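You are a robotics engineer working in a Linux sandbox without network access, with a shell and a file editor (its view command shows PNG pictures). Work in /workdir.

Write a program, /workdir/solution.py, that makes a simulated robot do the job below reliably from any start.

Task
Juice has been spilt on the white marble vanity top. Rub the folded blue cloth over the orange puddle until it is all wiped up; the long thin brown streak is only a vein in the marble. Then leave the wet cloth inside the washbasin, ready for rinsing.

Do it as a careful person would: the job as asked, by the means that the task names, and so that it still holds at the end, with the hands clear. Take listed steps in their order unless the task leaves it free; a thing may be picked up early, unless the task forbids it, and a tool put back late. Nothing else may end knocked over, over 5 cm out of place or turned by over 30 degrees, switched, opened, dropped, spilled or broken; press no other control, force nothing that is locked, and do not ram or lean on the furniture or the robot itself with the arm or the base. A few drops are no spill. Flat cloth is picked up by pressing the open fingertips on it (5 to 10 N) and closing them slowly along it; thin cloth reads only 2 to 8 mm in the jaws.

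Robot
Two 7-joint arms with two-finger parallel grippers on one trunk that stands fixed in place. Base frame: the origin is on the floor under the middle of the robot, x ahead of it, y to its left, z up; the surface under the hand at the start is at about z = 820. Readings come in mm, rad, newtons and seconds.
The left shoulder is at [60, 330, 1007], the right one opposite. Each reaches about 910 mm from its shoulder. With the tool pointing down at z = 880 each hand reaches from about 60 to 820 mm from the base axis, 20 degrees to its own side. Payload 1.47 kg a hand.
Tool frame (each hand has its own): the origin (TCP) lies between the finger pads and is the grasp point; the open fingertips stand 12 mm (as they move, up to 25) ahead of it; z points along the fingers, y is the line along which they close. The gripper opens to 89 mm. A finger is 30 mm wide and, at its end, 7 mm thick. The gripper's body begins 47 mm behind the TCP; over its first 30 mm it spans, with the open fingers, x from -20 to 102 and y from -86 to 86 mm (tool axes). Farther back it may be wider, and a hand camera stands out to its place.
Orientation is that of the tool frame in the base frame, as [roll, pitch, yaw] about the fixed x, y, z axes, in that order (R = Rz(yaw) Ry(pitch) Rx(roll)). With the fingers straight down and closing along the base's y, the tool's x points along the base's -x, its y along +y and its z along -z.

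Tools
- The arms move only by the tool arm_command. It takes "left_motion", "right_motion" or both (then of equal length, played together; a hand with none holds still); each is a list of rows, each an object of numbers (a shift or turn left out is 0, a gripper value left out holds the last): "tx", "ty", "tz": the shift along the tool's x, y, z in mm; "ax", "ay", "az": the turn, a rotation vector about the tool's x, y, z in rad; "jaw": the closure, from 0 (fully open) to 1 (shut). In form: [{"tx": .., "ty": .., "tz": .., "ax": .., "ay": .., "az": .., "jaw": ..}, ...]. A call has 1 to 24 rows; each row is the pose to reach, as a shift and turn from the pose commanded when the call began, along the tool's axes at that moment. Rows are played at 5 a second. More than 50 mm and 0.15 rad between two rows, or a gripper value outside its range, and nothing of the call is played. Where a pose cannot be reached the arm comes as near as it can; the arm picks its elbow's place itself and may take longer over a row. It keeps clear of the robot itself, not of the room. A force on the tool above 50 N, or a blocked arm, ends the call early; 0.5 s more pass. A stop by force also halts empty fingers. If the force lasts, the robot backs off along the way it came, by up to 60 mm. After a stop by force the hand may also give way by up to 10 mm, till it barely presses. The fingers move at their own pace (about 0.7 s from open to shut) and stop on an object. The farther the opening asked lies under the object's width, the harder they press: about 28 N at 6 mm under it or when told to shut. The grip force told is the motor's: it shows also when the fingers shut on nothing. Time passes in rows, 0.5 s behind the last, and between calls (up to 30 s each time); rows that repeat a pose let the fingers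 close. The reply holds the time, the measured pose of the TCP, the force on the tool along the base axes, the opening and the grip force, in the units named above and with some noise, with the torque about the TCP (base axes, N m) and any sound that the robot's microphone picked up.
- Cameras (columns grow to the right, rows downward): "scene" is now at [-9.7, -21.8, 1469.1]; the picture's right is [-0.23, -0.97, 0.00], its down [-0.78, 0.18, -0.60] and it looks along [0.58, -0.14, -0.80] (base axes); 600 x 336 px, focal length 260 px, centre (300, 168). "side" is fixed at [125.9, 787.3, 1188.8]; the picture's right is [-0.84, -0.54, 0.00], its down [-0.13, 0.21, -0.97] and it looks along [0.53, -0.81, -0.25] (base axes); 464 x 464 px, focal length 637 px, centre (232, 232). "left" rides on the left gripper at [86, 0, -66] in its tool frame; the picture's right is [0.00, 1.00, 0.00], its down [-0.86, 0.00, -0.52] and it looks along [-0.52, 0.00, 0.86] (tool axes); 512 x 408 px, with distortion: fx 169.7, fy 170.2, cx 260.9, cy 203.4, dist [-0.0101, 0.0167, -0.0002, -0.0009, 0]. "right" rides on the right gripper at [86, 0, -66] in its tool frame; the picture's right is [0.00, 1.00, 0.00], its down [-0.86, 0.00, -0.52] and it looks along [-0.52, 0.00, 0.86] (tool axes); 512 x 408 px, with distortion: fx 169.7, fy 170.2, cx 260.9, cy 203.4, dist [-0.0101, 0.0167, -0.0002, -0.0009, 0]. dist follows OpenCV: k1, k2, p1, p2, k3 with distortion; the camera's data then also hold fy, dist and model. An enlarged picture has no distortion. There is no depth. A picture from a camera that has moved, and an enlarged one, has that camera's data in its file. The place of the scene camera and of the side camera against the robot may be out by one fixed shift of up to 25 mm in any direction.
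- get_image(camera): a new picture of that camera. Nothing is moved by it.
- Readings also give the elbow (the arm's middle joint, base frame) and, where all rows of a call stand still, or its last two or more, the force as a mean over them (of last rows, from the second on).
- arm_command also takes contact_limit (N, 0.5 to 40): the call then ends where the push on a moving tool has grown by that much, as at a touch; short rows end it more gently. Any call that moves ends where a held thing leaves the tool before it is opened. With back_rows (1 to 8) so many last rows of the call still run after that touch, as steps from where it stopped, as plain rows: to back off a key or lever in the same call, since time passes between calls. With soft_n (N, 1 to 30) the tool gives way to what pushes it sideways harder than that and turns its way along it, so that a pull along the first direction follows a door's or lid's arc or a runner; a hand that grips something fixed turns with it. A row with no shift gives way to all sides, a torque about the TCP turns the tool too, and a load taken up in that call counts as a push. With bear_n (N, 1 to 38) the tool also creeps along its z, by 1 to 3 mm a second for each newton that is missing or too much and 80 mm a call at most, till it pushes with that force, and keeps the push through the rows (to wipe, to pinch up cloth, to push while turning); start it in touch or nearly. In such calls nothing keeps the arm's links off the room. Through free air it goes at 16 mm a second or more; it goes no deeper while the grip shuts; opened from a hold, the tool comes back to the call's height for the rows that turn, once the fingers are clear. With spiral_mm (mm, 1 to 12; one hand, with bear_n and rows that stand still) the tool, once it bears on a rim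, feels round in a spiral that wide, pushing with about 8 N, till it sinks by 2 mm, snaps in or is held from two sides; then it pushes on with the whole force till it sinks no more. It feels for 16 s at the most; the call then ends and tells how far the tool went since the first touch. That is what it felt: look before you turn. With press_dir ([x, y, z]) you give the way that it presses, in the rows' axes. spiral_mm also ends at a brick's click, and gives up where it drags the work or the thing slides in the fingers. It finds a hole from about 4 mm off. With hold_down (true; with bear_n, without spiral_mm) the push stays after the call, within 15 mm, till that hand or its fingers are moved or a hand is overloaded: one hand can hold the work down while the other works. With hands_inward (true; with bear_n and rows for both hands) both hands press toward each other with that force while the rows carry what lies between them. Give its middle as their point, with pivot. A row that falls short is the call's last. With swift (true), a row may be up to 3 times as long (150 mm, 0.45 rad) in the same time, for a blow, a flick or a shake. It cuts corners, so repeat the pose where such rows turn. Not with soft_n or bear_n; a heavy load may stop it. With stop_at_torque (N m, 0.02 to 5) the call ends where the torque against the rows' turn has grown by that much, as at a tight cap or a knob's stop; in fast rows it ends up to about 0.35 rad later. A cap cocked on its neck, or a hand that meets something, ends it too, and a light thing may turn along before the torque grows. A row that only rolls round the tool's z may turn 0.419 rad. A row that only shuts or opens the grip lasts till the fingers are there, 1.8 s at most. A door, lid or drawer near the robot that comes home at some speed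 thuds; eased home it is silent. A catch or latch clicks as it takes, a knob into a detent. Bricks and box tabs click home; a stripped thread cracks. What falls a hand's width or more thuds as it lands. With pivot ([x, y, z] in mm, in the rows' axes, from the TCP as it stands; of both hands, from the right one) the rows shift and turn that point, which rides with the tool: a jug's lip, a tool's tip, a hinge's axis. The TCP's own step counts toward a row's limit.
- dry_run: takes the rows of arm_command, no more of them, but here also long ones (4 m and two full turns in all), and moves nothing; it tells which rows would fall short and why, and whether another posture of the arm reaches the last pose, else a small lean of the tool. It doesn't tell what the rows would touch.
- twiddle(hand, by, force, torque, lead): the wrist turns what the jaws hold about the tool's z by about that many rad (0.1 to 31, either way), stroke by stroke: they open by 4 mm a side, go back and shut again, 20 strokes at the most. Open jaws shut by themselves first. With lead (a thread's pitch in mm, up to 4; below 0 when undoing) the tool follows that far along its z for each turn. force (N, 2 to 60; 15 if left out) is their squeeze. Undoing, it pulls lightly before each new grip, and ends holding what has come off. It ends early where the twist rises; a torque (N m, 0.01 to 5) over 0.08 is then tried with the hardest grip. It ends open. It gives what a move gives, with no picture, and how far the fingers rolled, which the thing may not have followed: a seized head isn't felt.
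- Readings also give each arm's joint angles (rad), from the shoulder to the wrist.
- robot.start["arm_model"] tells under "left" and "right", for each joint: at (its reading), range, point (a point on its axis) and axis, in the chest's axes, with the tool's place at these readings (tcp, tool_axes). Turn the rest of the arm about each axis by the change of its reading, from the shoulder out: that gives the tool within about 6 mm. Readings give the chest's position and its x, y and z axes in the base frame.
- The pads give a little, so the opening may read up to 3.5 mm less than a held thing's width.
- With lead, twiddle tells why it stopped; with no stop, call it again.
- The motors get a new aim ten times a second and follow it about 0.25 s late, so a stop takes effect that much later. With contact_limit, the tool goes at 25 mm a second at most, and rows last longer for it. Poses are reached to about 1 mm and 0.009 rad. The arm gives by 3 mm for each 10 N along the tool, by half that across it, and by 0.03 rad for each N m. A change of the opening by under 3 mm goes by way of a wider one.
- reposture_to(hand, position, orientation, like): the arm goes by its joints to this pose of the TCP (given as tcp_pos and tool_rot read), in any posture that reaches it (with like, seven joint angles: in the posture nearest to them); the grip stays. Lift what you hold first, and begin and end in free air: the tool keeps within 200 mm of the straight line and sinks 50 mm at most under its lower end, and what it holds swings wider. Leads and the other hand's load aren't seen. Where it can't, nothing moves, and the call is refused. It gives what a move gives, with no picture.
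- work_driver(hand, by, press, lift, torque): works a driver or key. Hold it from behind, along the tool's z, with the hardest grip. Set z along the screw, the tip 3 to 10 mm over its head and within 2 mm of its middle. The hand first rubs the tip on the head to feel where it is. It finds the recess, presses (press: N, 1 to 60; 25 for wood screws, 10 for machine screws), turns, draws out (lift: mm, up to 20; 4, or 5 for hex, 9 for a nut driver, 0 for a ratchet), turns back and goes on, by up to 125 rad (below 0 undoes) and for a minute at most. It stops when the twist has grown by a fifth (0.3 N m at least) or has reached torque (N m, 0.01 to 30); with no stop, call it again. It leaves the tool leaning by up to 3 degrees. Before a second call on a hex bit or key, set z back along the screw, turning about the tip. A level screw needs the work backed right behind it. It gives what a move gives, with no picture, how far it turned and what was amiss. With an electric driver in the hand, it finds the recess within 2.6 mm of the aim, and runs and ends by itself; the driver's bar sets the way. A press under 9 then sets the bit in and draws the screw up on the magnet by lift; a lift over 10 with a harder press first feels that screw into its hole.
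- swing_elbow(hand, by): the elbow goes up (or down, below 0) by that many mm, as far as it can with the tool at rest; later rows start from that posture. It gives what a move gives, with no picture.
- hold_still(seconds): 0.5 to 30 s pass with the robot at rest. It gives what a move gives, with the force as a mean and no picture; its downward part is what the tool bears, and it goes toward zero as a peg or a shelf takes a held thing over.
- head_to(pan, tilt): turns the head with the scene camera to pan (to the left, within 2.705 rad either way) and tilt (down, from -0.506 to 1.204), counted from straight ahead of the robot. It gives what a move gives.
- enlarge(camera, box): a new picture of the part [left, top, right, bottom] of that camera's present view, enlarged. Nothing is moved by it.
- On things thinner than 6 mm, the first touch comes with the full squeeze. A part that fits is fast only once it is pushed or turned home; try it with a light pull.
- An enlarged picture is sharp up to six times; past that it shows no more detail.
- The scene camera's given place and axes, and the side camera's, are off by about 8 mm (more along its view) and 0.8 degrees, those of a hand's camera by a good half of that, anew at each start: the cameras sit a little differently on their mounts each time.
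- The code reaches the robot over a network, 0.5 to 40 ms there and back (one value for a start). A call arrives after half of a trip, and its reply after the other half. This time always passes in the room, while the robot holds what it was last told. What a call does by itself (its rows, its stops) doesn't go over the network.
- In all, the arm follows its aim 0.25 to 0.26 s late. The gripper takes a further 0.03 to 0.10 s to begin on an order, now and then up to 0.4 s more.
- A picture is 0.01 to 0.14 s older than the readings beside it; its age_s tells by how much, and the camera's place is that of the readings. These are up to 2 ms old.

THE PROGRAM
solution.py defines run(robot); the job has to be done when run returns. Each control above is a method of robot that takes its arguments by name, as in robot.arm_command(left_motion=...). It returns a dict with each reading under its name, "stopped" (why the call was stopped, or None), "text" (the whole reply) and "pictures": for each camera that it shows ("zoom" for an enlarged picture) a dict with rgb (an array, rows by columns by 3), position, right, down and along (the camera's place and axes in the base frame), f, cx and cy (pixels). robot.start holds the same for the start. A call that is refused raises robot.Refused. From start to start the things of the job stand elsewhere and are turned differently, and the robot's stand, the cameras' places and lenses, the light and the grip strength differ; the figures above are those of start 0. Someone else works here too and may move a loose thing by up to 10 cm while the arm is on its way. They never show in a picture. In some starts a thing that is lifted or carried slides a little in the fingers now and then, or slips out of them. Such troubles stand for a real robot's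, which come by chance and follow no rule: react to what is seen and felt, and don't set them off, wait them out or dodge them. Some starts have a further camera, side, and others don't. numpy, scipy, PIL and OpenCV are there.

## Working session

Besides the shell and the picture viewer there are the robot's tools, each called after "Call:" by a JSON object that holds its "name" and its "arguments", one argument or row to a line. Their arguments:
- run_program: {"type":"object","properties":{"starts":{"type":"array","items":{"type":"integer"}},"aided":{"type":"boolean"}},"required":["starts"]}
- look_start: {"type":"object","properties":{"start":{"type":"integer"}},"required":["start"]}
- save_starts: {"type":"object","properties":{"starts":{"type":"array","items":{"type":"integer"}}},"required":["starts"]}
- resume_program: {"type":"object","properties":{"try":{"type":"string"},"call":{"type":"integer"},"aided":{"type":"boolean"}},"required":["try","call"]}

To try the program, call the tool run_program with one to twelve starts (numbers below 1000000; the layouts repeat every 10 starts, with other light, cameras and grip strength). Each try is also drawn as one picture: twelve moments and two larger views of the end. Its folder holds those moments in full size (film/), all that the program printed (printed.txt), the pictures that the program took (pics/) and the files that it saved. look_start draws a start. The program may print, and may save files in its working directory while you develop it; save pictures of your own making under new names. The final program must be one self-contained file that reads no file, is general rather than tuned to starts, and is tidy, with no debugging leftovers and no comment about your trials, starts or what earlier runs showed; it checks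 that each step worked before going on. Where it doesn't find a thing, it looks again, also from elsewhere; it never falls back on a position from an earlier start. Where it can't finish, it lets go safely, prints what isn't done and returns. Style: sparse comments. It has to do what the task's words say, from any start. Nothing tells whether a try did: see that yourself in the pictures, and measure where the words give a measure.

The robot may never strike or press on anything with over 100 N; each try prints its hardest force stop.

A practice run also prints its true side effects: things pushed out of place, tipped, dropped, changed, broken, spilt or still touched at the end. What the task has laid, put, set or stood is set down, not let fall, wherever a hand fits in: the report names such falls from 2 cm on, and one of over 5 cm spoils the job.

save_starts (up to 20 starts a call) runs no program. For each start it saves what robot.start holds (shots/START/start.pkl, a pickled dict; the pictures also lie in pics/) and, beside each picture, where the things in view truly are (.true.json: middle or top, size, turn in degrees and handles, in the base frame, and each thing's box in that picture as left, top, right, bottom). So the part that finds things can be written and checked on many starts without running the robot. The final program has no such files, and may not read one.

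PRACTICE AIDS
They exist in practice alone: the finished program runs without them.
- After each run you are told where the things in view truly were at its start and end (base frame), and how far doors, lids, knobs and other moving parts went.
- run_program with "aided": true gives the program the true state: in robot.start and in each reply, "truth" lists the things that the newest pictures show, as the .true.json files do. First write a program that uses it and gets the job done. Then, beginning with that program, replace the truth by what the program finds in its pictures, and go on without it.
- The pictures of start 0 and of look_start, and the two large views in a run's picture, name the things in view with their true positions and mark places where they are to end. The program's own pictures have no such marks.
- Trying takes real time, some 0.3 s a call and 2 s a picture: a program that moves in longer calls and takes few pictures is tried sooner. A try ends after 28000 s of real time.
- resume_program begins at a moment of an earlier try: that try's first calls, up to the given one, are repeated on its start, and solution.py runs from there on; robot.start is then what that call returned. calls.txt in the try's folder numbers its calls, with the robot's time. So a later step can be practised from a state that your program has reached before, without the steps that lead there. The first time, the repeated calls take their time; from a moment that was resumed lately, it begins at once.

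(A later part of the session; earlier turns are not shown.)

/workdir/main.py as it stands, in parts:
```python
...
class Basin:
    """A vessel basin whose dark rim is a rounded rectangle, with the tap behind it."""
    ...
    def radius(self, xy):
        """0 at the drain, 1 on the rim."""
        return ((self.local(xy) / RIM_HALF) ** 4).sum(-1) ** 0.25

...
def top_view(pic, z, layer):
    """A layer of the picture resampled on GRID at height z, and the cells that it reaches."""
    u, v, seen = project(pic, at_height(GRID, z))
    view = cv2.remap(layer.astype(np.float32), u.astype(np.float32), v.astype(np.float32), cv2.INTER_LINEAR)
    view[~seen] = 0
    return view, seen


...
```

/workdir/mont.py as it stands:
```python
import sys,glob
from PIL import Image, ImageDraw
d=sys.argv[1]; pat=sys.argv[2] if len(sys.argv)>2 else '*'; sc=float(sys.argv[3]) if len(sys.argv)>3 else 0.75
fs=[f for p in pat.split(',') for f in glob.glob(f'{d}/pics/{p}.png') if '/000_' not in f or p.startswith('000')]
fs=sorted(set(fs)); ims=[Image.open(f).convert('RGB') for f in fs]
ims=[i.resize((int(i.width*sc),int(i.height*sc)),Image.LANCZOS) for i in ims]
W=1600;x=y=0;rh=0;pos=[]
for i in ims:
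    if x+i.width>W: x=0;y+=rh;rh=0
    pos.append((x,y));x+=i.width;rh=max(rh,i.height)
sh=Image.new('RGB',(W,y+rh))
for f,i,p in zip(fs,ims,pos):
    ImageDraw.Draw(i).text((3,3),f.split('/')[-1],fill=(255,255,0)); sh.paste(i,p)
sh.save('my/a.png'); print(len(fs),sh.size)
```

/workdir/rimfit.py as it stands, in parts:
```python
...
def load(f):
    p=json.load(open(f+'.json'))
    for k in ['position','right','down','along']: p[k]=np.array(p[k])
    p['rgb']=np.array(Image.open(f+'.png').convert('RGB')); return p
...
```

View /workdir/my/a.png

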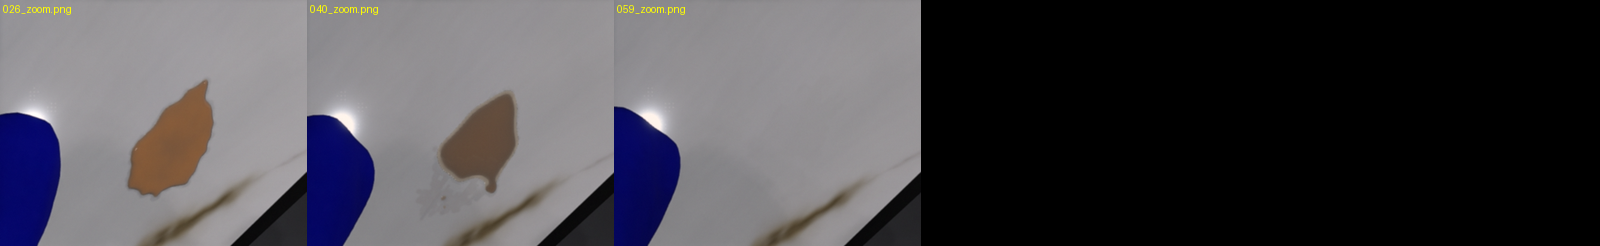

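Call:
{"name": "run_program", "arguments": {
  "starts": [20,21,22,23,24,25,26,27,28,29,130,241]
}}

```text
start 20: the program ran to its end; ended at 97 s after 55 calls; force stops 0; side effects: none; picture: runs/009_start20/film.png
truly, at the start (base frame, mm): microfibre cloth middle [695.0, 254.0, 827.0]; basin bowl top [740.0, -190.0, 838.0], turned -90.0 degrees; right vanity drawer middle [416.0, -279.0, 732.0], slid to 0.0 (shut 0.0, open 300.0); middle vanity drawer middle [417.0, 260.0, 733.0], slid to 0.0 (shut 0.0, open 300.0)
truly, at the end (base frame, mm): microfibre cloth middle [737.0, -185.0, 860.0]; basin bowl top [740.0, -190.0, 838.0], turned -90.0 degrees; right vanity drawer middle [416.0, -279.0, 732.0], slid to 0.0 (shut 0.0, open 300.0); middle vanity drawer middle [417.0, 260.0, 733.0], slid to 0.0 (shut 0.0, open 300.0); nail brush middle [500.0, 611.0, 837.0], turned -90.0 degrees
truly, parts that move: right vanity drawer slides from 0 (shut) to 300 (open) mm: 0 at the start, 0 to 0 on the way, 0 at the end; middle vanity drawer slides from 0 (shut) to 300 (open) mm: 0 at the start, 0 to 0 on the way, 0 at the end; tap lever turns from 0 (shut) to 24 (open) degrees: -0 at the start, -0 to -0 on the way, -0 at the end; tap temperature collar turns from -45 (shut) to 45 (open) degrees: -0 at the start, -0 to -0 on the way, -0 at the end
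Done: the juice is wiped up and the cloth lies in the basin.

start 21: the program ran to its end; ended at 75 s after 49 calls; force stops 0; side effects: blue cloth was laid on the spill, not wiped over it; picture: runs/009_start21/film.png
truly, at the start (base frame, mm): microfibre cloth middle [595.0, 204.0, 827.0]; basin bowl top [640.0, -240.0, 838.0], turned -90.0 degrees; middle vanity drawer middle [317.0, 210.0, 733.0], slid to 0.0 (shut 0.0, open 300.0); right vanity drawer middle [316.0, -329.0, 732.0], slid to 0.0 (shut 0.0, open 300.0); nail brush middle [309.0, 450.0, 837.0], turned -90.0 degrees
truly, at the end (base frame, mm): microfibre cloth middle [371.0, 170.0, 837.0]; basin bowl top [640.0, -240.0, 838.0], turned -90.0 degrees; middle vanity drawer middle [317.0, 210.0, 733.0], slid to 0.0 (shut 0.0, open 300.0); nail brush middle [309.0, 450.0, 837.0], turned -90.0 degrees
truly, parts that move: middle vanity drawer slides from 0 (shut) to 300 (open) mm: 0 at the start, 0 to 0 on the way, 0 at the end; right vanity drawer slides from 0 (shut) to 300 (open) mm: 0 at the start, 0 to 0 on the way, 0 at the end; tap lever turns from 0 (shut) to 24 (open) degrees: -0 at the start, -0 to -0 on the way, -0 at the end; tap temperature collar turns from -45 (shut) to 45 (open) degrees: -0 at the start, -0 to -0 on the way, -0 at the end
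Had to stop: the right hand does not reach [365. 182. 890.].
Had to stop: the right arm met something on its way.
Not done: the juice is not all wiped up.
Not done: the cloth is not in the basin.

start 22: the program ran to its end; ended at 95 s after 60 calls; force stops 0; side effects: none; picture: runs/009_start22/film.png
truly, at the start (base frame, mm): microfibre cloth middle [595.0, 254.0, 827.0]; basin bowl top [640.0, -190.0, 838.0], turned -90.0 degrees; middle vanity drawer middle [317.0, 260.0, 733.0], slid to 0.0 (shut 0.0, open 300.0); right vanity drawer middle [316.0, -279.0, 732.0], slid to 0.0 (shut 0.0, open 300.0); tap lever middle [850.0, -172.0, 1093.0], turned to -0.0 degrees (shut 0.0, open 24.0); nail brush middle [400.0, 671.0, 837.0], turned -90.0 degrees
truly, at the end (base frame, mm): microfibre cloth middle [622.0, -178.0, 857.0]; basin bowl top [640.0, -190.0, 838.0], turned -90.0 degrees; right vanity drawer middle [316.0, -279.0, 732.0], slid to 0.0 (shut 0.0, open 300.0); middle vanity drawer middle [317.0, 260.0, 733.0], slid to 0.0 (shut 0.0, open 300.0)
truly, parts that move: middle vanity drawer slides from 0 (shut) to 300 (open) mm: 0 at the start, 0 to 0 on the way, 0 at the end; right vanity drawer slides from 0 (shut) to 300 (open) mm: 0 at the start, 0 to 0 on the way, 0 at the end; tap lever turns from 0 (shut) to 24 (open) degrees: -0 at the start, -0 to -0 on the way, -0 at the end; spray trigger turns from 0 (shut) to 24 (open) degrees: -0 at the start, -0 to -0 on the way, -0 at the end
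Done: the juice is wiped up and the cloth lies in the basin.

start 23: the program ran to its end; ended at 98 s after 56 calls; force stops 0; side effects: none; picture: runs/009_start23/film.png
truly, at the start (base frame, mm): microfibre cloth middle [645.0, 204.0, 827.0]; basin bowl top [690.0, -240.0, 838.0], turned -90.0 degrees; middle vanity drawer middle [367.0, 210.0, 733.0], slid to 0.0 (shut 0.0, open 300.0); nail brush middle [509.0, 450.0, 837.0], turned -90.0 degrees; right vanity drawer middle [366.0, -329.0, 732.0], slid to 0.0 (shut 0.0, open 300.0)
truly, at the end (base frame, mm): microfibre cloth middle [683.0, -234.0, 859.0]; basin bowl top [690.0, -240.0, 838.0], turned -90.0 degrees; nail brush middle [509.0, 450.0, 837.0], turned -90.0 degrees; right vanity drawer middle [366.0, -329.0, 732.0], slid to 0.0 (shut 0.0, open 300.0); middle vanity drawer middle [367.0, 210.0, 733.0], slid to 0.0 (shut 0.0, open 300.0)
truly, parts that move: middle vanity drawer slides from 0 (shut) to 300 (open) mm: 0 at the start, 0 to 0 on the way, 0 at the end; right vanity drawer slides from 0 (shut) to 300 (open) mm: 0 at the start, 0 to 0 on the way, 0 at the end; spray trigger turns from 0 (shut) to 24 (open) degrees: -0 at the start, -0 to -0 on the way, -0 at the end
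Done: the juice is wiped up and the cloth lies in the basin.

start 24: the program ran to its end; ended at 94 s after 57 calls; force stops 0; side effects: none; picture: runs/009_start24/film.png
truly, at the start (base frame, mm): microfibre cloth middle [645.0, 204.0, 827.0]; basin bowl top [690.0, -240.0, 838.0], turned -90.0 degrees; middle vanity drawer middle [367.0, 210.0, 733.0], slid to 0.0 (shut 0.0, open 300.0); right vanity drawer middle [366.0, -329.0, 732.0], slid to 0.0 (shut 0.0, open 300.0); nail brush middle [450.0, 552.0, 837.0], turned -90.0 degrees
truly, at the end (base frame, mm): microfibre cloth middle [683.0, -241.0, 860.0]; basin bowl top [690.0, -240.0, 838.0], turned -90.0 degrees; nail brush middle [450.0, 552.0, 837.0], turned -90.0 degrees; right vanity drawer middle [366.0, -329.0, 732.0], slid to 0.0 (shut 0.0, open 300.0); middle vanity drawer middle [367.0, 210.0, 733.0], slid to 0.0 (shut 0.0, open 300.0); fan switch middle [277.0, -640.0, 1392.0], turned to -5.0 degrees (shut -5.0, open 5.0)
truly, parts that move: middle vanity drawer slides from 0 (shut) to 300 (open) mm: 0 at the start, 0 to 0 on the way, 0 at the end; right vanity drawer slides from 0 (shut) to 300 (open) mm: 0 at the start, 0 to 0 on the way, 0 at the end; tap lever turns from 0 (shut) to 24 (open) degrees: -0 at the start, -0 to -0 on the way, -0 at the end; tap temperature collar turns from -45 (shut) to 45 (open) degrees: -0 at the start, -0 to -0 on the way, -0 at the end; spray trigger turns from 0 (shut) to 24 (open) degrees: -0 at the start, -0 to -0 on the way, -0 at the end; fan switch turns from -5 (shut) to 5 (open) degrees: -5 at the start, -5 to -5 on the way, -5 at the end
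Done: the juice is wiped up and the cloth lies in the basin.

start 25: the program ran to its end; ended at 97 s after 58 calls; force stops 0; side effects: none; picture: runs/009_start25/film.png
truly, at the start (base frame, mm): microfibre cloth middle [645.0, 204.0, 827.0]; basin bowl top [690.0, -240.0, 838.0], turned -90.0 degrees; middle vanity drawer middle [367.0, 210.0, 733.0], slid to 0.0 (shut 0.0, open 300.0); right vanity drawer middle [366.0, -329.0, 732.0], slid to 0.0 (shut 0.0, open 300.0); nail brush middle [535.0, 450.0, 837.0], turned -90.0 degrees
truly, at the end (base frame, mm): microfibre cloth middle [695.0, -221.0, 860.0]; basin bowl top [690.0, -240.0, 838.0], turned -90.0 degrees; nail brush middle [535.0, 450.0, 837.0], turned -90.0 degrees; right vanity drawer middle [366.0, -329.0, 732.0], slid to 0.0 (shut 0.0, open 300.0); middle vanity drawer middle [367.0, 210.0, 733.0], slid to 0.0 (shut 0.0, open 300.0); fan switch middle [277.0, -640.0, 1392.0], turned to -5.0 degrees (shut -5.0, open 5.0)
truly, parts that move: middle vanity drawer slides from 0 (shut) to 300 (open) mm: 0 at the start, 0 to 0 on the way, 0 at the end; right vanity drawer slides from 0 (shut) to 300 (open) mm: 0 at the start, 0 to 0 on the way, 0 at the end; fan switch turns from -5 (shut) to 5 (open) degrees: -5 at the start, -5 to -5 on the way, -5 at the end; tap lever turns from 0 (shut) to 24 (open) degrees: -0 at the start, -0 to -0 on the way, -0 at the end; tap temperature collar turns from -45 (shut) to 45 (open) degrees: -0 at the start, -0 to -0 on the way, -0 at the end; spray trigger turns from 0 (shut) to 24 (open) degrees: -0 at the start, -0 to -0 on the way, -0 at the end
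Done: the juice is wiped up and the cloth lies in the basin.

start 26: the program ran to its end; ended at 93 s after 53 calls; force stops 0; side effects: none; picture: runs/009_start26/film.png
truly, at the start (base frame, mm): microfibre cloth middle [645.0, 204.0, 827.0]; basin bowl top [690.0, -240.0, 838.0], turned -90.0 degrees; nail brush middle [450.0, 390.0, 837.0], turned -90.0 degrees; right vanity drawer middle [366.0, -329.0, 732.0], slid to 0.0 (shut 0.0, open 300.0); middle vanity drawer middle [367.0, 210.0, 733.0], slid to 0.0 (shut 0.0, open 300.0)
truly, at the end (base frame, mm): microfibre cloth middle [684.0, -240.0, 860.0]; basin bowl top [690.0, -240.0, 838.0], turned -90.0 degrees; nail brush middle [450.0, 390.0, 837.0], turned -90.0 degrees; right vanity drawer middle [366.0, -329.0, 732.0], slid to 0.0 (shut 0.0, open 300.0); middle vanity drawer middle [367.0, 210.0, 733.0], slid to 0.0 (shut 0.0, open 300.0)
truly, parts that move: right vanity drawer slides from 0 (shut) to 300 (open) mm: 0 at the start, 0 to 0 on the way, 0 at the end; middle vanity drawer slides from 0 (shut) to 300 (open) mm: 0 at the start, 0 to 0 on the way, 0 at the end; tap lever turns from 0 (shut) to 24 (open) degrees: -0 at the start, -0 to -0 on the way, -0 at the end; tap temperature collar turns from -45 (shut) to 45 (open) degrees: -0 at the start, -0 to -0 on the way, -0 at the end; spray trigger turns from 0 (shut) to 24 (open) degrees: -0 at the start, -0 to -0 on the way, -0 at the end
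Done: the juice is wiped up and the cloth lies in the basin.

start 27: the program ran to its end; ended at 96 s after 57 calls; force stops 0; side effects: none; picture: runs/009_start27/film.png
truly, at the start (base frame, mm): microfibre cloth middle [645.0, 204.0, 827.0]; basin bowl top [690.0, -240.0, 838.0], turned -90.0 degrees; right vanity drawer middle [366.0, -329.0, 732.0], slid to 0.0 (shut 0.0, open 300.0); middle vanity drawer middle [367.0, 210.0, 733.0], slid to 0.0 (shut 0.0, open 300.0); nail brush middle [406.0, 450.0, 837.0], turned -90.0 degrees
truly, at the end (base frame, mm): microfibre cloth middle [695.0, -235.0, 862.0]; basin bowl top [690.0, -240.0, 838.0], turned -90.0 degrees; nail brush middle [406.0, 450.0, 837.0], turned -90.0 degrees; right vanity drawer middle [366.0, -329.0, 732.0], slid to 0.0 (shut 0.0, open 300.0); middle vanity drawer middle [367.0, 210.0, 733.0], slid to 0.0 (shut 0.0, open 300.0)
truly, parts that move: right vanity drawer slides from 0 (shut) to 300 (open) mm: 0 at the start, 0 to 0 on the way, 0 at the end; middle vanity drawer slides from 0 (shut) to 300 (open) mm: 0 at the start, 0 to 0 on the way, 0 at the end; tap lever turns from 0 (shut) to 24 (open) degrees: -0 at the start, -0 to -0 on the way, -0 at the end; tap temperature collar turns from -45 (shut) to 45 (open) degrees: -0 at the start, -0 to -0 on the way, -0 at the end; spray trigger turns from 0 (shut) to 24 (open) degrees: -0 at the start, -0 to -0 on the way, -0 at the end
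Done: the juice is wiped up and the cloth lies in the basin.

start 28: the program ran to its end; ended at 93 s after 54 calls; force stops 0; side effects: none; picture: runs/009_start28/film.png
truly, at the start (base frame, mm): microfibre cloth middle [695.0, 254.0, 827.0]; basin bowl top [740.0, -190.0, 838.0], turned -90.0 degrees; nail brush middle [500.0, 408.0, 837.0], turned -90.0 degrees; right vanity drawer middle [416.0, -279.0, 732.0], slid to 0.0 (shut 0.0, open 300.0); middle vanity drawer middle [417.0, 260.0, 733.0], slid to 0.0 (shut 0.0, open 300.0)
truly, at the end (base frame, mm): microfibre cloth middle [736.0, -192.0, 859.0]; basin bowl top [740.0, -190.0, 838.0], turned -90.0 degrees; nail brush middle [500.0, 408.0, 837.0], turned -90.0 degrees; right vanity drawer middle [416.0, -279.0, 732.0], slid to 0.0 (shut 0.0, open 300.0); middle vanity drawer middle [417.0, 260.0, 733.0], slid to 0.0 (shut 0.0, open 300.0)
truly, parts that move: right vanity drawer slides from 0 (shut) to 300 (open) mm: 0 at the start, 0 to 0 on the way, 0 at the end; middle vanity drawer slides from 0 (shut) to 300 (open) mm: 0 at the start, 0 to 0 on the way, 0 at the end; tap lever turns from 0 (shut) to 24 (open) degrees: -0 at the start, -0 to -0 on the way, -0 at the end; spray trigger turns from 0 (shut) to 24 (open) degrees: -0 at the start, -0 to -0 on the way, -0 at the end
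Done: the juice is wiped up and the cloth lies in the basin.

start 29: the program ran to its end; ended at 91 s after 54 calls; force stops 0; side effects: none; picture: runs/009_start29/film.png
truly, at the start (base frame, mm): microfibre cloth middle [595.0, 154.0, 827.0]; basin bowl top [640.0, -290.0, 838.0], turned -90.0 degrees; middle vanity drawer middle [317.0, 160.0, 733.0], slid to 0.0 (shut 0.0, open 300.0); nail brush middle [236.0, 400.0, 837.0], turned -90.0 degrees; right vanity drawer middle [316.0, -379.0, 732.0], slid to 0.0 (shut 0.0, open 300.0); tap lever middle [850.0, -272.0, 1093.0], turned to -0.0 degrees (shut 0.0, open 24.0)
truly, at the end (base frame, mm): microfibre cloth middle [650.0, -288.0, 860.0]; basin bowl top [640.0, -290.0, 838.0], turned -90.0 degrees; nail brush middle [236.0, 400.0, 837.0], turned -90.0 degrees; right vanity drawer middle [316.0, -379.0, 732.0], slid to 0.0 (shut 0.0, open 300.0); middle vanity drawer middle [317.0, 160.0, 733.0], slid to 0.0 (shut 0.0, open 300.0)
truly, parts that move: middle vanity drawer slides from 0 (shut) to 300 (open) mm: 0 at the start, 0 to 0 on the way, 0 at the end; right vanity drawer slides from 0 (shut) to 300 (open) mm: 0 at the start, 0 to 0 on the way, 0 at the end; tap lever turns from 0 (shut) to 24 (open) degrees: -0 at the start, -0 to -0 on the way, -0 at the end; spray trigger turns from 0 (shut) to 24 (open) degrees: -0 at the start, -0 to -0 on the way, -0 at the end
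Done: the juice is wiped up and the cloth lies in the basin.

start 130: the program ran to its end; ended at 95 s after 56 calls; force stops 0; side effects: none; picture: runs/009_start130/film.png
truly, at the start (base frame, mm): microfibre cloth middle [695.0, 254.0, 827.0]; basin bowl top [740.0, -190.0, 838.0], turned -90.0 degrees; right vanity drawer middle [416.0, -279.0, 732.0], slid to 0.0 (shut 0.0, open 300.0); middle vanity drawer middle [417.0, 260.0, 733.0], slid to 0.0 (shut 0.0, open 300.0)
truly, at the end (base frame, mm): microfibre cloth middle [733.0, -181.0, 861.0]; basin bowl top [740.0, -190.0, 838.0], turned -90.0 degrees; right vanity drawer middle [416.0, -279.0, 732.0], slid to 0.0 (shut 0.0, open 300.0); middle vanity drawer middle [417.0, 260.0, 733.0], slid to 0.0 (shut 0.0, open 300.0); nail brush middle [500.0, 611.0, 837.0], turned -90.0 degrees
truly, parts that move: right vanity drawer slides from 0 (shut) to 300 (open) mm: 0 at the start, 0 to 0 on the way, 0 at the end; middle vanity drawer slides from 0 (shut) to 300 (open) mm: 0 at the start, 0 to 0 on the way, 0 at the end; tap lever turns from 0 (shut) to 24 (open) degrees: -0 at the start, -0 to -0 on the way, -0 at the end; tap temperature collar turns from -45 (shut) to 45 (open) degrees: -0 at the start, -0 to -0 on the way, -0 at the end
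Done: the juice is wiped up and the cloth lies in the basin.

start 241: the program ran to its end; ended at 98 s after 60 calls; force stops 0; side effects: none; picture: runs/009_start241/film.png
truly, at the start (base frame, mm): microfibre cloth middle [595.0, 204.0, 827.0]; basin bowl top [640.0, -240.0, 838.0], turned -90.0 degrees; middle vanity drawer middle [317.0, 210.0, 733.0], slid to 0.0 (shut 0.0, open 300.0); nail brush middle [309.0, 450.0, 837.0], turned -90.0 degrees; right vanity drawer middle [316.0, -329.0, 732.0], slid to 0.0 (shut 0.0, open 300.0)
truly, at the end (base frame, mm): microfibre cloth middle [641.0, -234.0, 861.0]; basin bowl top [640.0, -240.0, 838.0], turned -90.0 degrees; nail brush middle [309.0, 450.0, 837.0], turned -90.0 degrees; right vanity drawer middle [316.0, -329.0, 732.0], slid to 0.0 (shut 0.0, open 300.0); middle vanity drawer middle [317.0, 210.0, 733.0], slid to 0.0 (shut 0.0, open 300.0)
truly, parts that move: middle vanity drawer slides from 0 (shut) to 300 (open) mm: 0 at the start, 0 to 0 on the way, 0 at the end; right vanity drawer slides from 0 (shut) to 300 (open) mm: 0 at the start, 0 to 0 on the way, 0 at the end; spray trigger turns from 0 (shut) to 24 (open) degrees: -0 at the start, -0 to -0 on the way, -0 at the end
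Done: the juice is wiped up and the cloth lies in the basin.
```

```bash
cd /workdir; cut -c1-300 runs/009_start21/dbg.txt; cat runs/009_start21/calls.txt | cut -c1-150 | tail -40
```

```text
  swing 0.9 [ 371.  -125.3 1086. ] [40.9, -393.3, 1295.3] [1.009, -0.384, -0.342, 2.054, -0.127, 1.452, -2.436] None
  play 2 [] 1.8 [ 365.8 -185.1 1095.2] [-180.    0.] F [-0.2, 0.4, -0.8] gap 88.8 elbow [15.7, -425.0, 1284.6] j [2.117, -2.508] None
  swing 2.9 [ 365.9 -185.2 1094.8] [-5.4, -390.4, 1291.1] [0.651, -0.475, -0.157, 2.119, -0.072, 1.494, -2.625] None
  play 2 [] 3.8 [ 364.4 -246.4 1105.9] [-180.    0.] F [-0.1, -0.9, 0.2] gap 88.8 elbow [-29.5, -406.3, 1280.1] j [2.136, -2.733] None
  swing 4.6 [ 364.7 -246.  1106. ] [-23.4, -402.4, 1284.0] [0.611, -0.557, -0.239, 2.135, -0.126, 1.552, -2.731] None
  play 2 [] 5.6 [ 362.1 -304.8 1117.5] [-180.    0.] F [0.5, 0.2, 0.1] gap 88.8 elbow [-40.3, -409.3, 1278.2] j [2.124, -2.855] None
basin 0.38 None None
basin 0.38 None None
basin 0.38 None None
  swing 11.2 [ 363.8  145.3 1115.9] [8.9, 369.2, 1297.9] [0.625, -0.4, -0.059, 2.005, -0.023, 1.536, -2.571] None
  play 14 [] 14.5 [ 423.8  162.6 1108.3] [-86.  13.] F [0.8, -0.7, 0.6] gap 88.9 elbow [17.0, 349.2, 1300.9] j [2.012, -1.222] None
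  play 13 [] 17.7 [ 481.4  182.  1099.1] [ 0. 26.] F [-0.7, -0.1, -0.4] gap 88.9 elbow [-24.9, 307.9, 1289.0] j [2.231, 0.319] None
basin 0.38 None None
  play 6 [] 21.1 [ 449.3  376.2 1100.4] [-0. 26.] F [-0.3, -0.3, 0.2] gap 88.9 elbow [-75.1, 322.6, 1271.2] j [2.393, -0.145] None
basin 0.38 None None
  play 6 [] 24.5 [ 328.   232.4 1101.6] [ 0. 26.] F [0.2, -0.8, 0.0] gap 88.9 elbow [-173.4, 324.9, 1192.4] j [2.555, 0.197] None
basin 0.38 None None
  play 2 [] 27.2 [ 340.   256.3 1105.9] [ 0. 17.] F [0.4, 0.1, -0.8] gap 88.9 elbow [-141.8, 318.7, 1229.3] j [2.428, 0.129] None
  play 2 [] 28.1 [ 350.5  281.4 1111.8] [0. 9.] F [0.0, 0.0, -0.3] gap 88.9 elbow [-100.2, 317.0, 1256.5] j [2.283, 0.072] None
  play 2 [] 29.0 [ 359.9  305.  1114.7] [ 0. -0.] F [0.9, 0.2, 0.6] gap 88.9 elbow [-53.1, 317.5, 1281.4] j [2.138, 0.026] None
  swing 30.0 [ 361.9 -304.5 1117.3] [-50.4, -369.4, 1283.1] [0.284, -0.578, -0.134, 2.128, -0.073, 1.588, -2.971] None
  play 14 [] 33.4 [ 421.  -240.  1105.9] [86. 14.] F [0.8, 0.1, -1.2] gap 88.8 elbow [-5.2, -333.3, 1299.0] j [2.056, -1.452] None
  play 13 [] 36.5 [ 480.4 -179.7 1100.5] [ 0. 26.] F [-0.1, 0.2, -0.5] gap 88.8 elbow [-38.7, -263.3, 1279.7] j [2.231, 0.164] None
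basin 0.3807058020671793 [ 595. -230.] [1. 0.]
puddle [374.83683628 104.69303097] things 597
plan right [593. 205. 840.] [ 2. 25.] cloth [593. 205.] 28381.25
  play 1 [] 40.3 [ 480.3 -179.9 1100.9] [ 0. 26.] F [0.0, -0.8, 0.3] gap 88.8 elbow [-38.7, -263.3, 1279.7] j [2.231, 0.162] None
  play 12 [] 43.4 [ 515.4  203.9 1005.5] [ 2. 25.] F [-0.2, -1.1, -0.4] gap 88.8 elbow [115.9, -101.1, 1191.5] j [1.192, 0.735] None
  high (array([592., 202.]), np.float64(32431.25))
  play 7 [] 45.9 [592.3 204.4 896.2] [ 2. 25.] F [0.3, 0.5, -1.1] gap 88.8 elbow [175.3, -77.6, 1122.1] j [1.026, 0.672] None
  low (array([599., 200.]), np.float64(30325.0))
  play 15 ['contact_limit'] 49.2 [593.2 204.5 846.3] [ 2. 25.] F [0.8, 0.3, 3.5] gap 88.8 elbow [175.3, -74.7, 1106.2] j [1.075, 0.686] stopped in row 12 (right hand): the force on the tool changed by as much as was asked; the commanded pose now lies on the row's line, as far along as the tool got
  touch (array([617., 200.]), np.float64(23550.0))
  play 4 ['bear_n', 'press_dir'] 50.9 [593.  205.  844.7] [ 2. 25.] F [-0.1, -1.3, 7.0] gap 89.3 elbow [172.7, -72.2, 1107.3] j [1.08, 0.688] None
  play 12 ['bear_n', 'press_dir'] 54.8 [593.2 204.9 856.4] [ 2. 25.] F [-0.1, -0.1, 8.5] gap 17.2 elbow [174.3, -74.5, 1108.5] j [1.072, 0.679] None
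  play 8 [] 57.1 [ 514.4  202.3 1016.1] [ 2. 25.] F [-0.4, 0.3, -0.6] gap 16.9 elbow [113.6, -102.4, 1191.3] j [1.175, 0.721] None
  play 14 [] 60.6 [ 310.4 -130.  1046.3] [0. 0.] F [-0.3, -1.1, -0.7] gap 16.9 elbow [133.6, -513.1, 1231.1] j [2.278, 1.232] None
inspect [0, 0, 187, 181] 1.0 0.96 things 597 orange max/mean 0.361 0.242 [(6356, 0.5400000214576721), (4993, 0.33000001311302185)]
juice 5693.75 [365.78485181  87.62897914]
rub 90 105.0 69
  swing 63.3 [ 310.3 -130.5 1046.8] [20.5, -443.6, 1278.1] [-2.04, 0.583, 2.819, 2.309, -0.185, 1.393, 0.862] None
  play 16 [] 67.0 [ 365.1  182.7 1010.2] [105.   0.] F [0.9, -3.8, -1.3] gap 14.9 elbow [113.6, -158.5, 1244.7] j [1.337, -0.948] None
  play 9 [] 67.7 [ 365.2  183.4 1008.1] [105.   0.] F [0.2, -2.4, -2.3] gap 14.9 elbow [111.6, -159.9, 1245.7] j [1.351, -0.949] None
  play 8 [] 68.5 [ 365.2  183.2 1008.2] [105.   0.] F [0.8, -1.6, -2.6] gap 14.9 elbow [109.7, -160.2, 1246.9] j [1.353, -0.949] None
  play 8 [] 69.2 [ 365.2  183.1 1008.1] [105.   0.] F [0.1, -2.0, -2.1] gap 14.9 elbow [110.7, -161.4, 1244.3] j [1.354, -0.949] None
  play 8 [] 69.9 [ 365.3  183.1 1008.1] [105.   0.] F [-0.5, -2.6, -1.0] gap 14.9 elbow [110.7, -161.4, 1244.3] j [1.354, -0.949] None
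  play 23 ['contact_limit'] 70.7 [ 365.3  183.1 1008.1] [105.   0.] F [-1.0, -2.4, -1.7] gap 14.9 elbow [110.7, -161.4, 1244.3] j [1.354, -0.949] None
  play 4 [] 72.8 [ 365.4  182.9 1007.6] [105.   0.] F [1.0, -1.5, -0.9] gap 88.5 elbow [110.7, -161.4, 1244.3] j [1.358, -0.956] None
  play 4 [] 74.6 [ 363.5  165.5 1045.2] [104.  -7.] F [-3.4, -1.8, -2.2] gap 88.5 elbow [121.3, -140.4, 1231.5] j [1.077, -0.925] stopped in row 4 (right hand): the arm was blocked (hand on the other arm); the commanded pose is now the measured one
10 11.2 s swing_elbow
11 14.5 s arm_command
12 17.7 s arm_command
13 17.7 s get_image
14 21.1 s arm_command
15 21.1 s get_image
16 24.5 s arm_command
17 24.5 s get_image
18 27.2 s arm_command
19 28.1 s arm_command
20 29.0 s arm_command
21 30.0 s swing_elbow
22 33.4 s arm_command
23 36.5 s arm_command
24 36.5 s get_image
25 39.1 s get_image
26 40.3 s arm_command
27 43.4 s arm_command
28 43.4 s get_image
29 45.9 s arm_command
30 45.9 s get_image
31 49.2 s arm_command
32 49.3 s get_image
33 50.9 s arm_command
34 54.8 s arm_command
35 57.1 s arm_command
36 60.6 s arm_command
37 60.7 s get_image
38 61.2 s enlarge
39 63.3 s swing_elbow
40 67.0 s arm_command
41 67.7 s arm_command
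42 68.5 s arm_command
43 69.2 s arm_command
44 69.9 s arm_command
45 70.7 s arm_command
46 72.8 s arm_command
47 74.6 s arm_command
48 74.6 s get_image
49 74.7 s get_image
```

View /workdir/runs/009_start21/film.png

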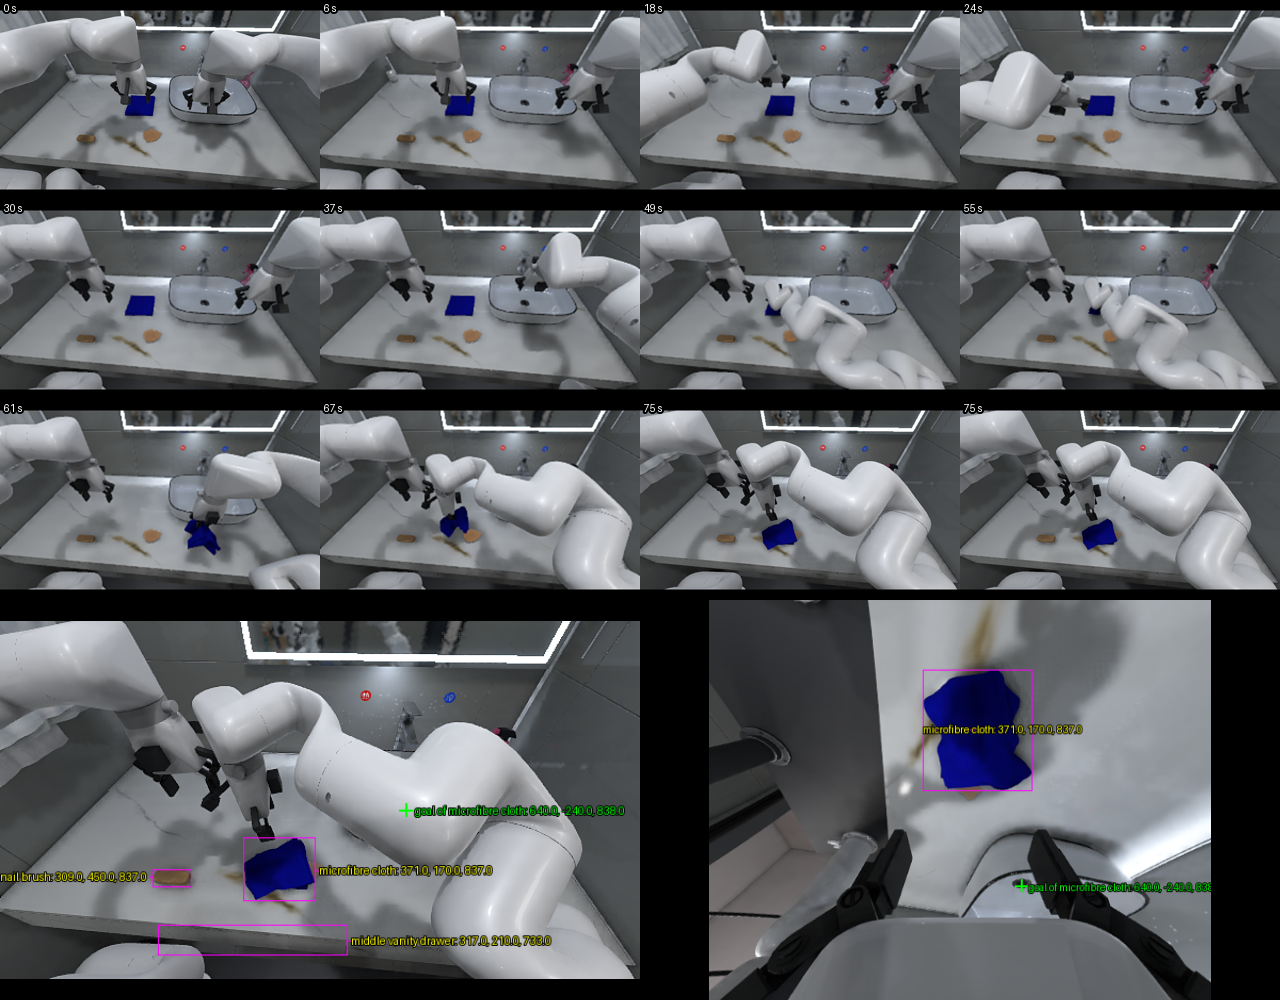

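```bash
cd /workdir && python mont.py runs/009_start21 '000_left,000_right,00[1-9]_*,01*,02[0-4]*' 1.0; grep -h basin runs/009_*/dbg.txt runs/008_*/dbg.txt runs/007_*/dbg.txt runs/006_*/dbg.txt| grep -v 'in basin'
```

```text
8 (1600, 1224)
basin 0.7252718490421453 [ 732.5 -187.5] [1. 0.]
basin 0.7348519715903609 [ 735. -190.] [1. 0.]
basin 0.38 None None
basin 0.38 None None
basin 0.38 None None
basin 0.38 None None
basin 0.38 None None
basin 0.38 None None
basin 0.3807058020671793 [ 595. -230.] [1. 0.]
basin 0.7346987285873877 [ 632.5 -192.5] [1. 0.]
basin 0.6335784233246674 [ 685.  -237.5] [ 0.99862953 -0.05233596]
basin 0.5389929868109438 [ 677.5 -247.5] [1. 0.]
basin 0.8956995286865047 [ 642.5 -242.5] [1. 0.]
basin 0.4929960743027375 [ 692.5 -232.5] [ 0.99862953 -0.05233596]
basin 0.5681497824247906 [ 680.  -242.5] [1. 0.]
basin 0.6723800549536985 [ 692.5 -245. ] [1. 0.]
basin 0.6488982478155985 [ 730. -195.] [1. 0.]
basin 0.6265009902645114 [ 642.5 -295. ] [ 0.99862953 -0.05233596]
basin 0.6406600241652248 [ 725.  -187.5] [1. 0.]
basin 0.5599989198481671 [ 687.5 -237.5] [1. 0.]
basin 0.6681633725914532 [ 747.5 -195. ] [ 0.99862953 -0.05233596]
basin 0.5946693264200859 [ 632.5 -295. ] [1. 0.]
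basin 0.7779897571176215 [ 632.5 -237.5] [1. 0.]
basin 0.8106738719513312 [ 647.5 -197.5] [1. 0.]
basin 0.54905867277321 [ 687.5 -237.5] [1. 0.]
basin 0.7599025925154146 [ 685. -240.] [1. 0.]
basin 0.6004855960052737 [ 680.  -232.5] [1. 0.]
basin 0.6432578285333193 [ 640. -235.] [ 0.99862953 -0.05233596]
basin 0.7970213639652551 [ 692.5 -242.5] [1. 0.]
basin 0.7107031736127022 [ 687.5 -242.5] [1. 0.]
basin 0.5316168472096637 [ 682.5 -240. ] [1. 0.]
basin 0.7238097742155938 [ 677.5 -240. ] [1. 0.]
basin 0.7599085153525935 [ 685.  -247.5] [1. 0.]
basin 0.7427404603087084 [ 737.5 -190. ] [1. 0.]
basin 0.5008225750925084 [ 637.5 -290. ] [0.99862953 0.05233596]
```

View /workdir/my/a.png

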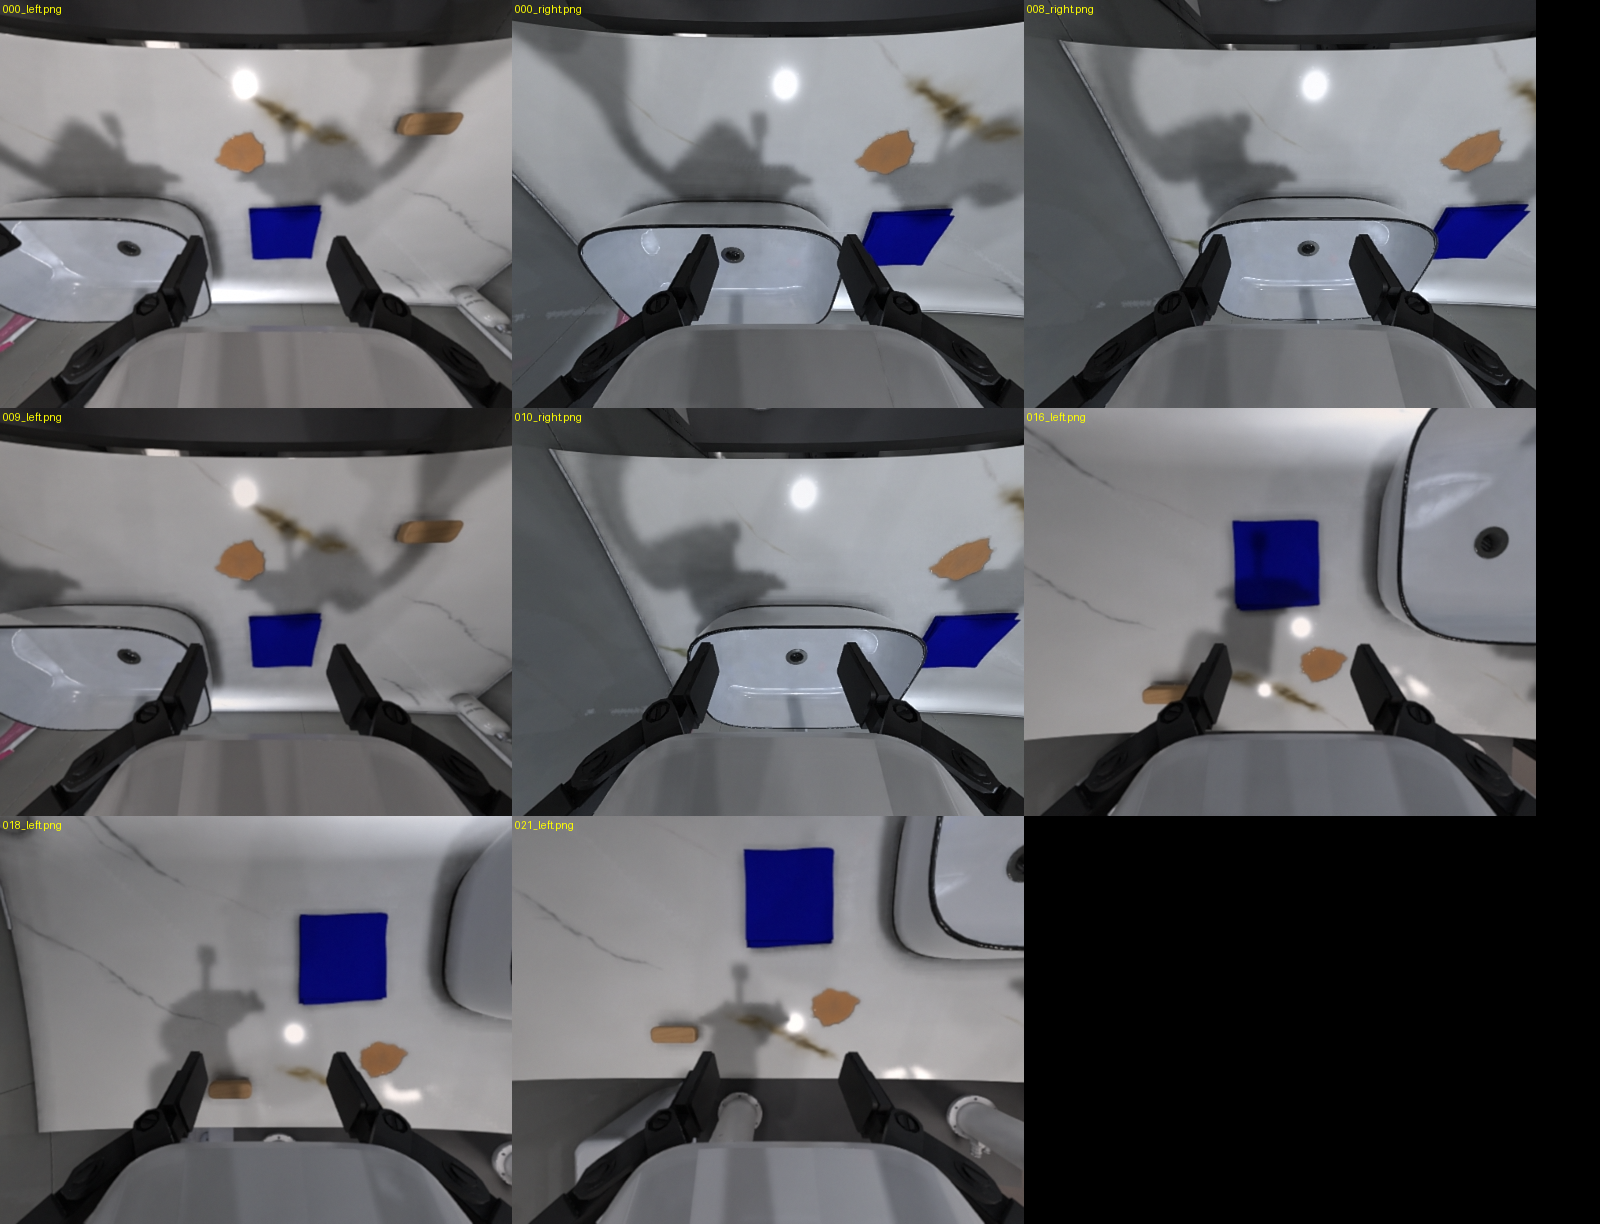

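```bash
cd /workdir && cat > t5.py <<'E'
import sys,glob,numpy as np,cv2
from rimfit import load
import main as M
from PIL import Image
d=sys.argv[1]; c=eval(sys.argv[2])
fs=[f[:-4] for p in sys.argv[3].split(',') for f in sorted(glob.glob(f'{d}/pics/{p}.png'))]
out=[]
b=M.Basin(c,0); ring=abs(b.radius(M.GRID)-1)<0.006
for f in fs:
    p=load(f); v,_=M.top_view(p,945,p['rgb']); v=v.astype(np.uint8); v[ring]=(255,0,0)
    v=v[::-1,::-1][:, 230:560][0:290]
    out.append(cv2.resize(v,None,fx=1.5,fy=1.5))
while len(out)%3: out.append(out[0]*0)
Image.fromarray(np.vstack([np.hstack(out[i:i+3]) for i in range(0,len(out),3)])).save('my/a.png')
E
python t5.py runs/009_start21 '(640,-240)' '000_left,000_right,008_right,016_left,021_left,0[23]*_right'; ls runs/009_start21/pics
```

```text
000_left.json
000_left.png
000_right.json
000_right.png
000_scene.json
000_scene.png
000_side.json
000_side.png
008_right.json
008_right.png
009_left.json
009_left.png
010_right.json
010_right.png
016_left.json
016_left.png
018_left.json
018_left.png
021_left.json
021_left.png
030_right.json
030_right.png
031_right.json
031_right.png
035_right.json
035_right.png
037_right.json
037_right.png
040_right.json
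040_right.png
047_right.json
047_right.png
048_zoom.json
048_zoom.png
060_side.json
060_side.png
061_scene.json
061_scene.png
```

View /workdir/my/a.png

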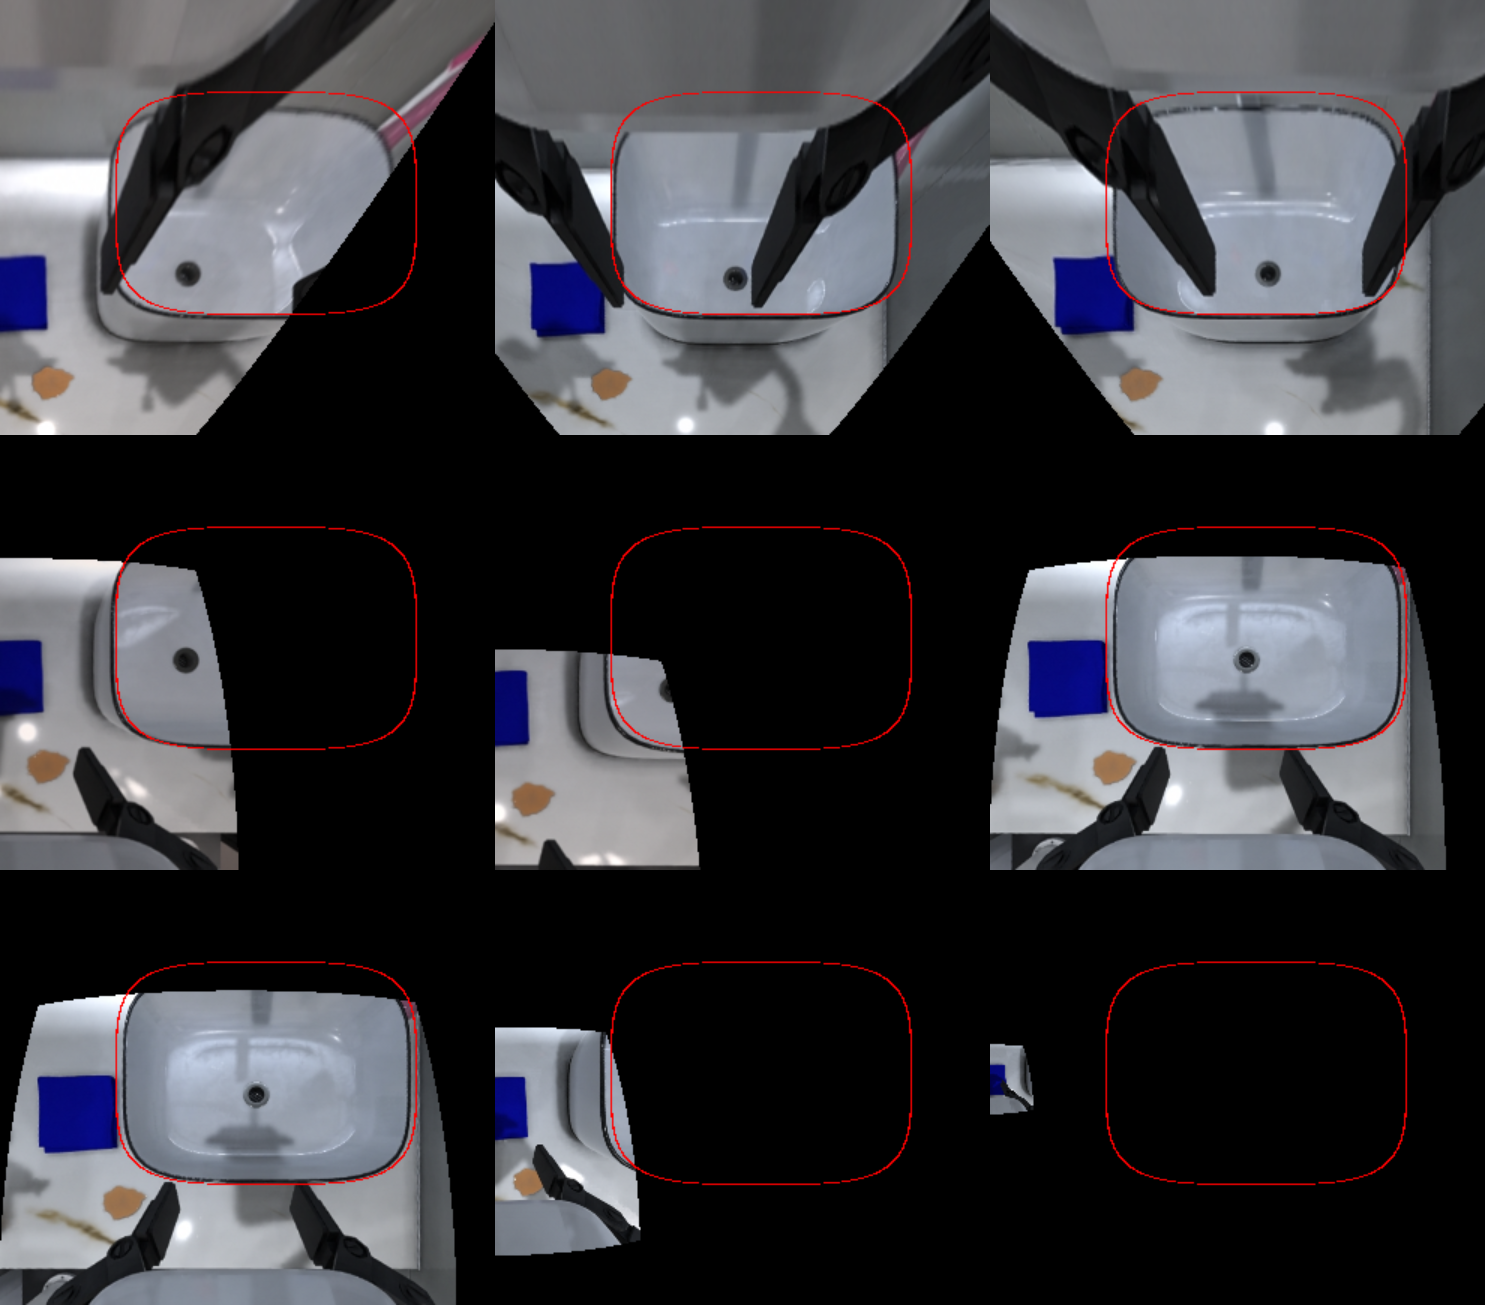

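Call:
{"name": "save_starts", "arguments": {
  "starts": [21,41,42,43,44,45,46,47,48,49,50,51,52,53,54,55,56,57,58,59]
}}

```text
shots/21: start.pkl, pics/000_scene.true.json, pics/000_right.true.json, pics/000_left.true.json, pics/000_side.true.json
shots/41: start.pkl, pics/000_scene.true.json, pics/000_right.true.json, pics/000_left.true.json, pics/000_side.true.json
shots/42: start.pkl, pics/000_scene.true.json, pics/000_right.true.json, pics/000_left.true.json, pics/000_side.true.json
shots/43: start.pkl, pics/000_scene.true.json, pics/000_right.true.json, pics/000_left.true.json, pics/000_side.true.json
shots/44: start.pkl, pics/000_scene.true.json, pics/000_right.true.json, pics/000_left.true.json, pics/000_side.true.json
shots/45: start.pkl, pics/000_scene.true.json, pics/000_right.true.json, pics/000_left.true.json, pics/000_side.true.json
shots/46: start.pkl, pics/000_scene.true.json, pics/000_right.true.json, pics/000_left.true.json, pics/000_side.true.json
shots/47: start.pkl, pics/000_scene.true.json, pics/000_right.true.json, pics/000_left.true.json, pics/000_side.true.json
shots/48: start.pkl, pics/000_scene.true.json, pics/000_right.true.json, pics/000_left.true.json, pics/000_side.true.json
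shots/49: start.pkl, pics/000_scene.true.json, pics/000_right.true.json, pics/000_left.true.json, pics/000_side.true.json
shots/50: start.pkl, pics/000_scene.true.json, pics/000_right.true.json, pics/000_left.true.json, pics/000_side.true.json
shots/51: start.pkl, pics/000_scene.true.json, pics/000_right.true.json, pics/000_left.true.json, pics/000_side.true.json
shots/52: start.pkl, pics/000_scene.true.json, pics/000_right.true.json, pics/000_left.true.json, pics/000_side.true.json
shots/53: start.pkl, pics/000_scene.true.json, pics/000_right.true.json, pics/000_left.true.json, pics/000_side.true.json
shots/54: start.pkl, pics/000_scene.true.json, pics/000_right.true.json, pics/000_left.true.json, pics/000_side.true.json
shots/55: start.pkl, pics/000_scene.true.json, pics/000_right.true.json, pics/000_left.true.json, pics/000_side.true.json
shots/56: start.pkl, pics/000_scene.true.json, pics/000_right.true.json, pics/000_left.true.json, pics/000_side.true.json
shots/57: start.pkl, pics/000_scene.true.json, pics/000_right.true.json, pics/000_left.true.json, pics/000_side.true.json
shots/58: start.pkl, pics/000_scene.true.json, pics/000_right.true.json, pics/000_left.true.json, pics/000_side.true.json
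shots/59: start.pkl, pics/000_scene.true.json, pics/000_right.true.json, pics/000_left.true.json, pics/000_side.true.json
```

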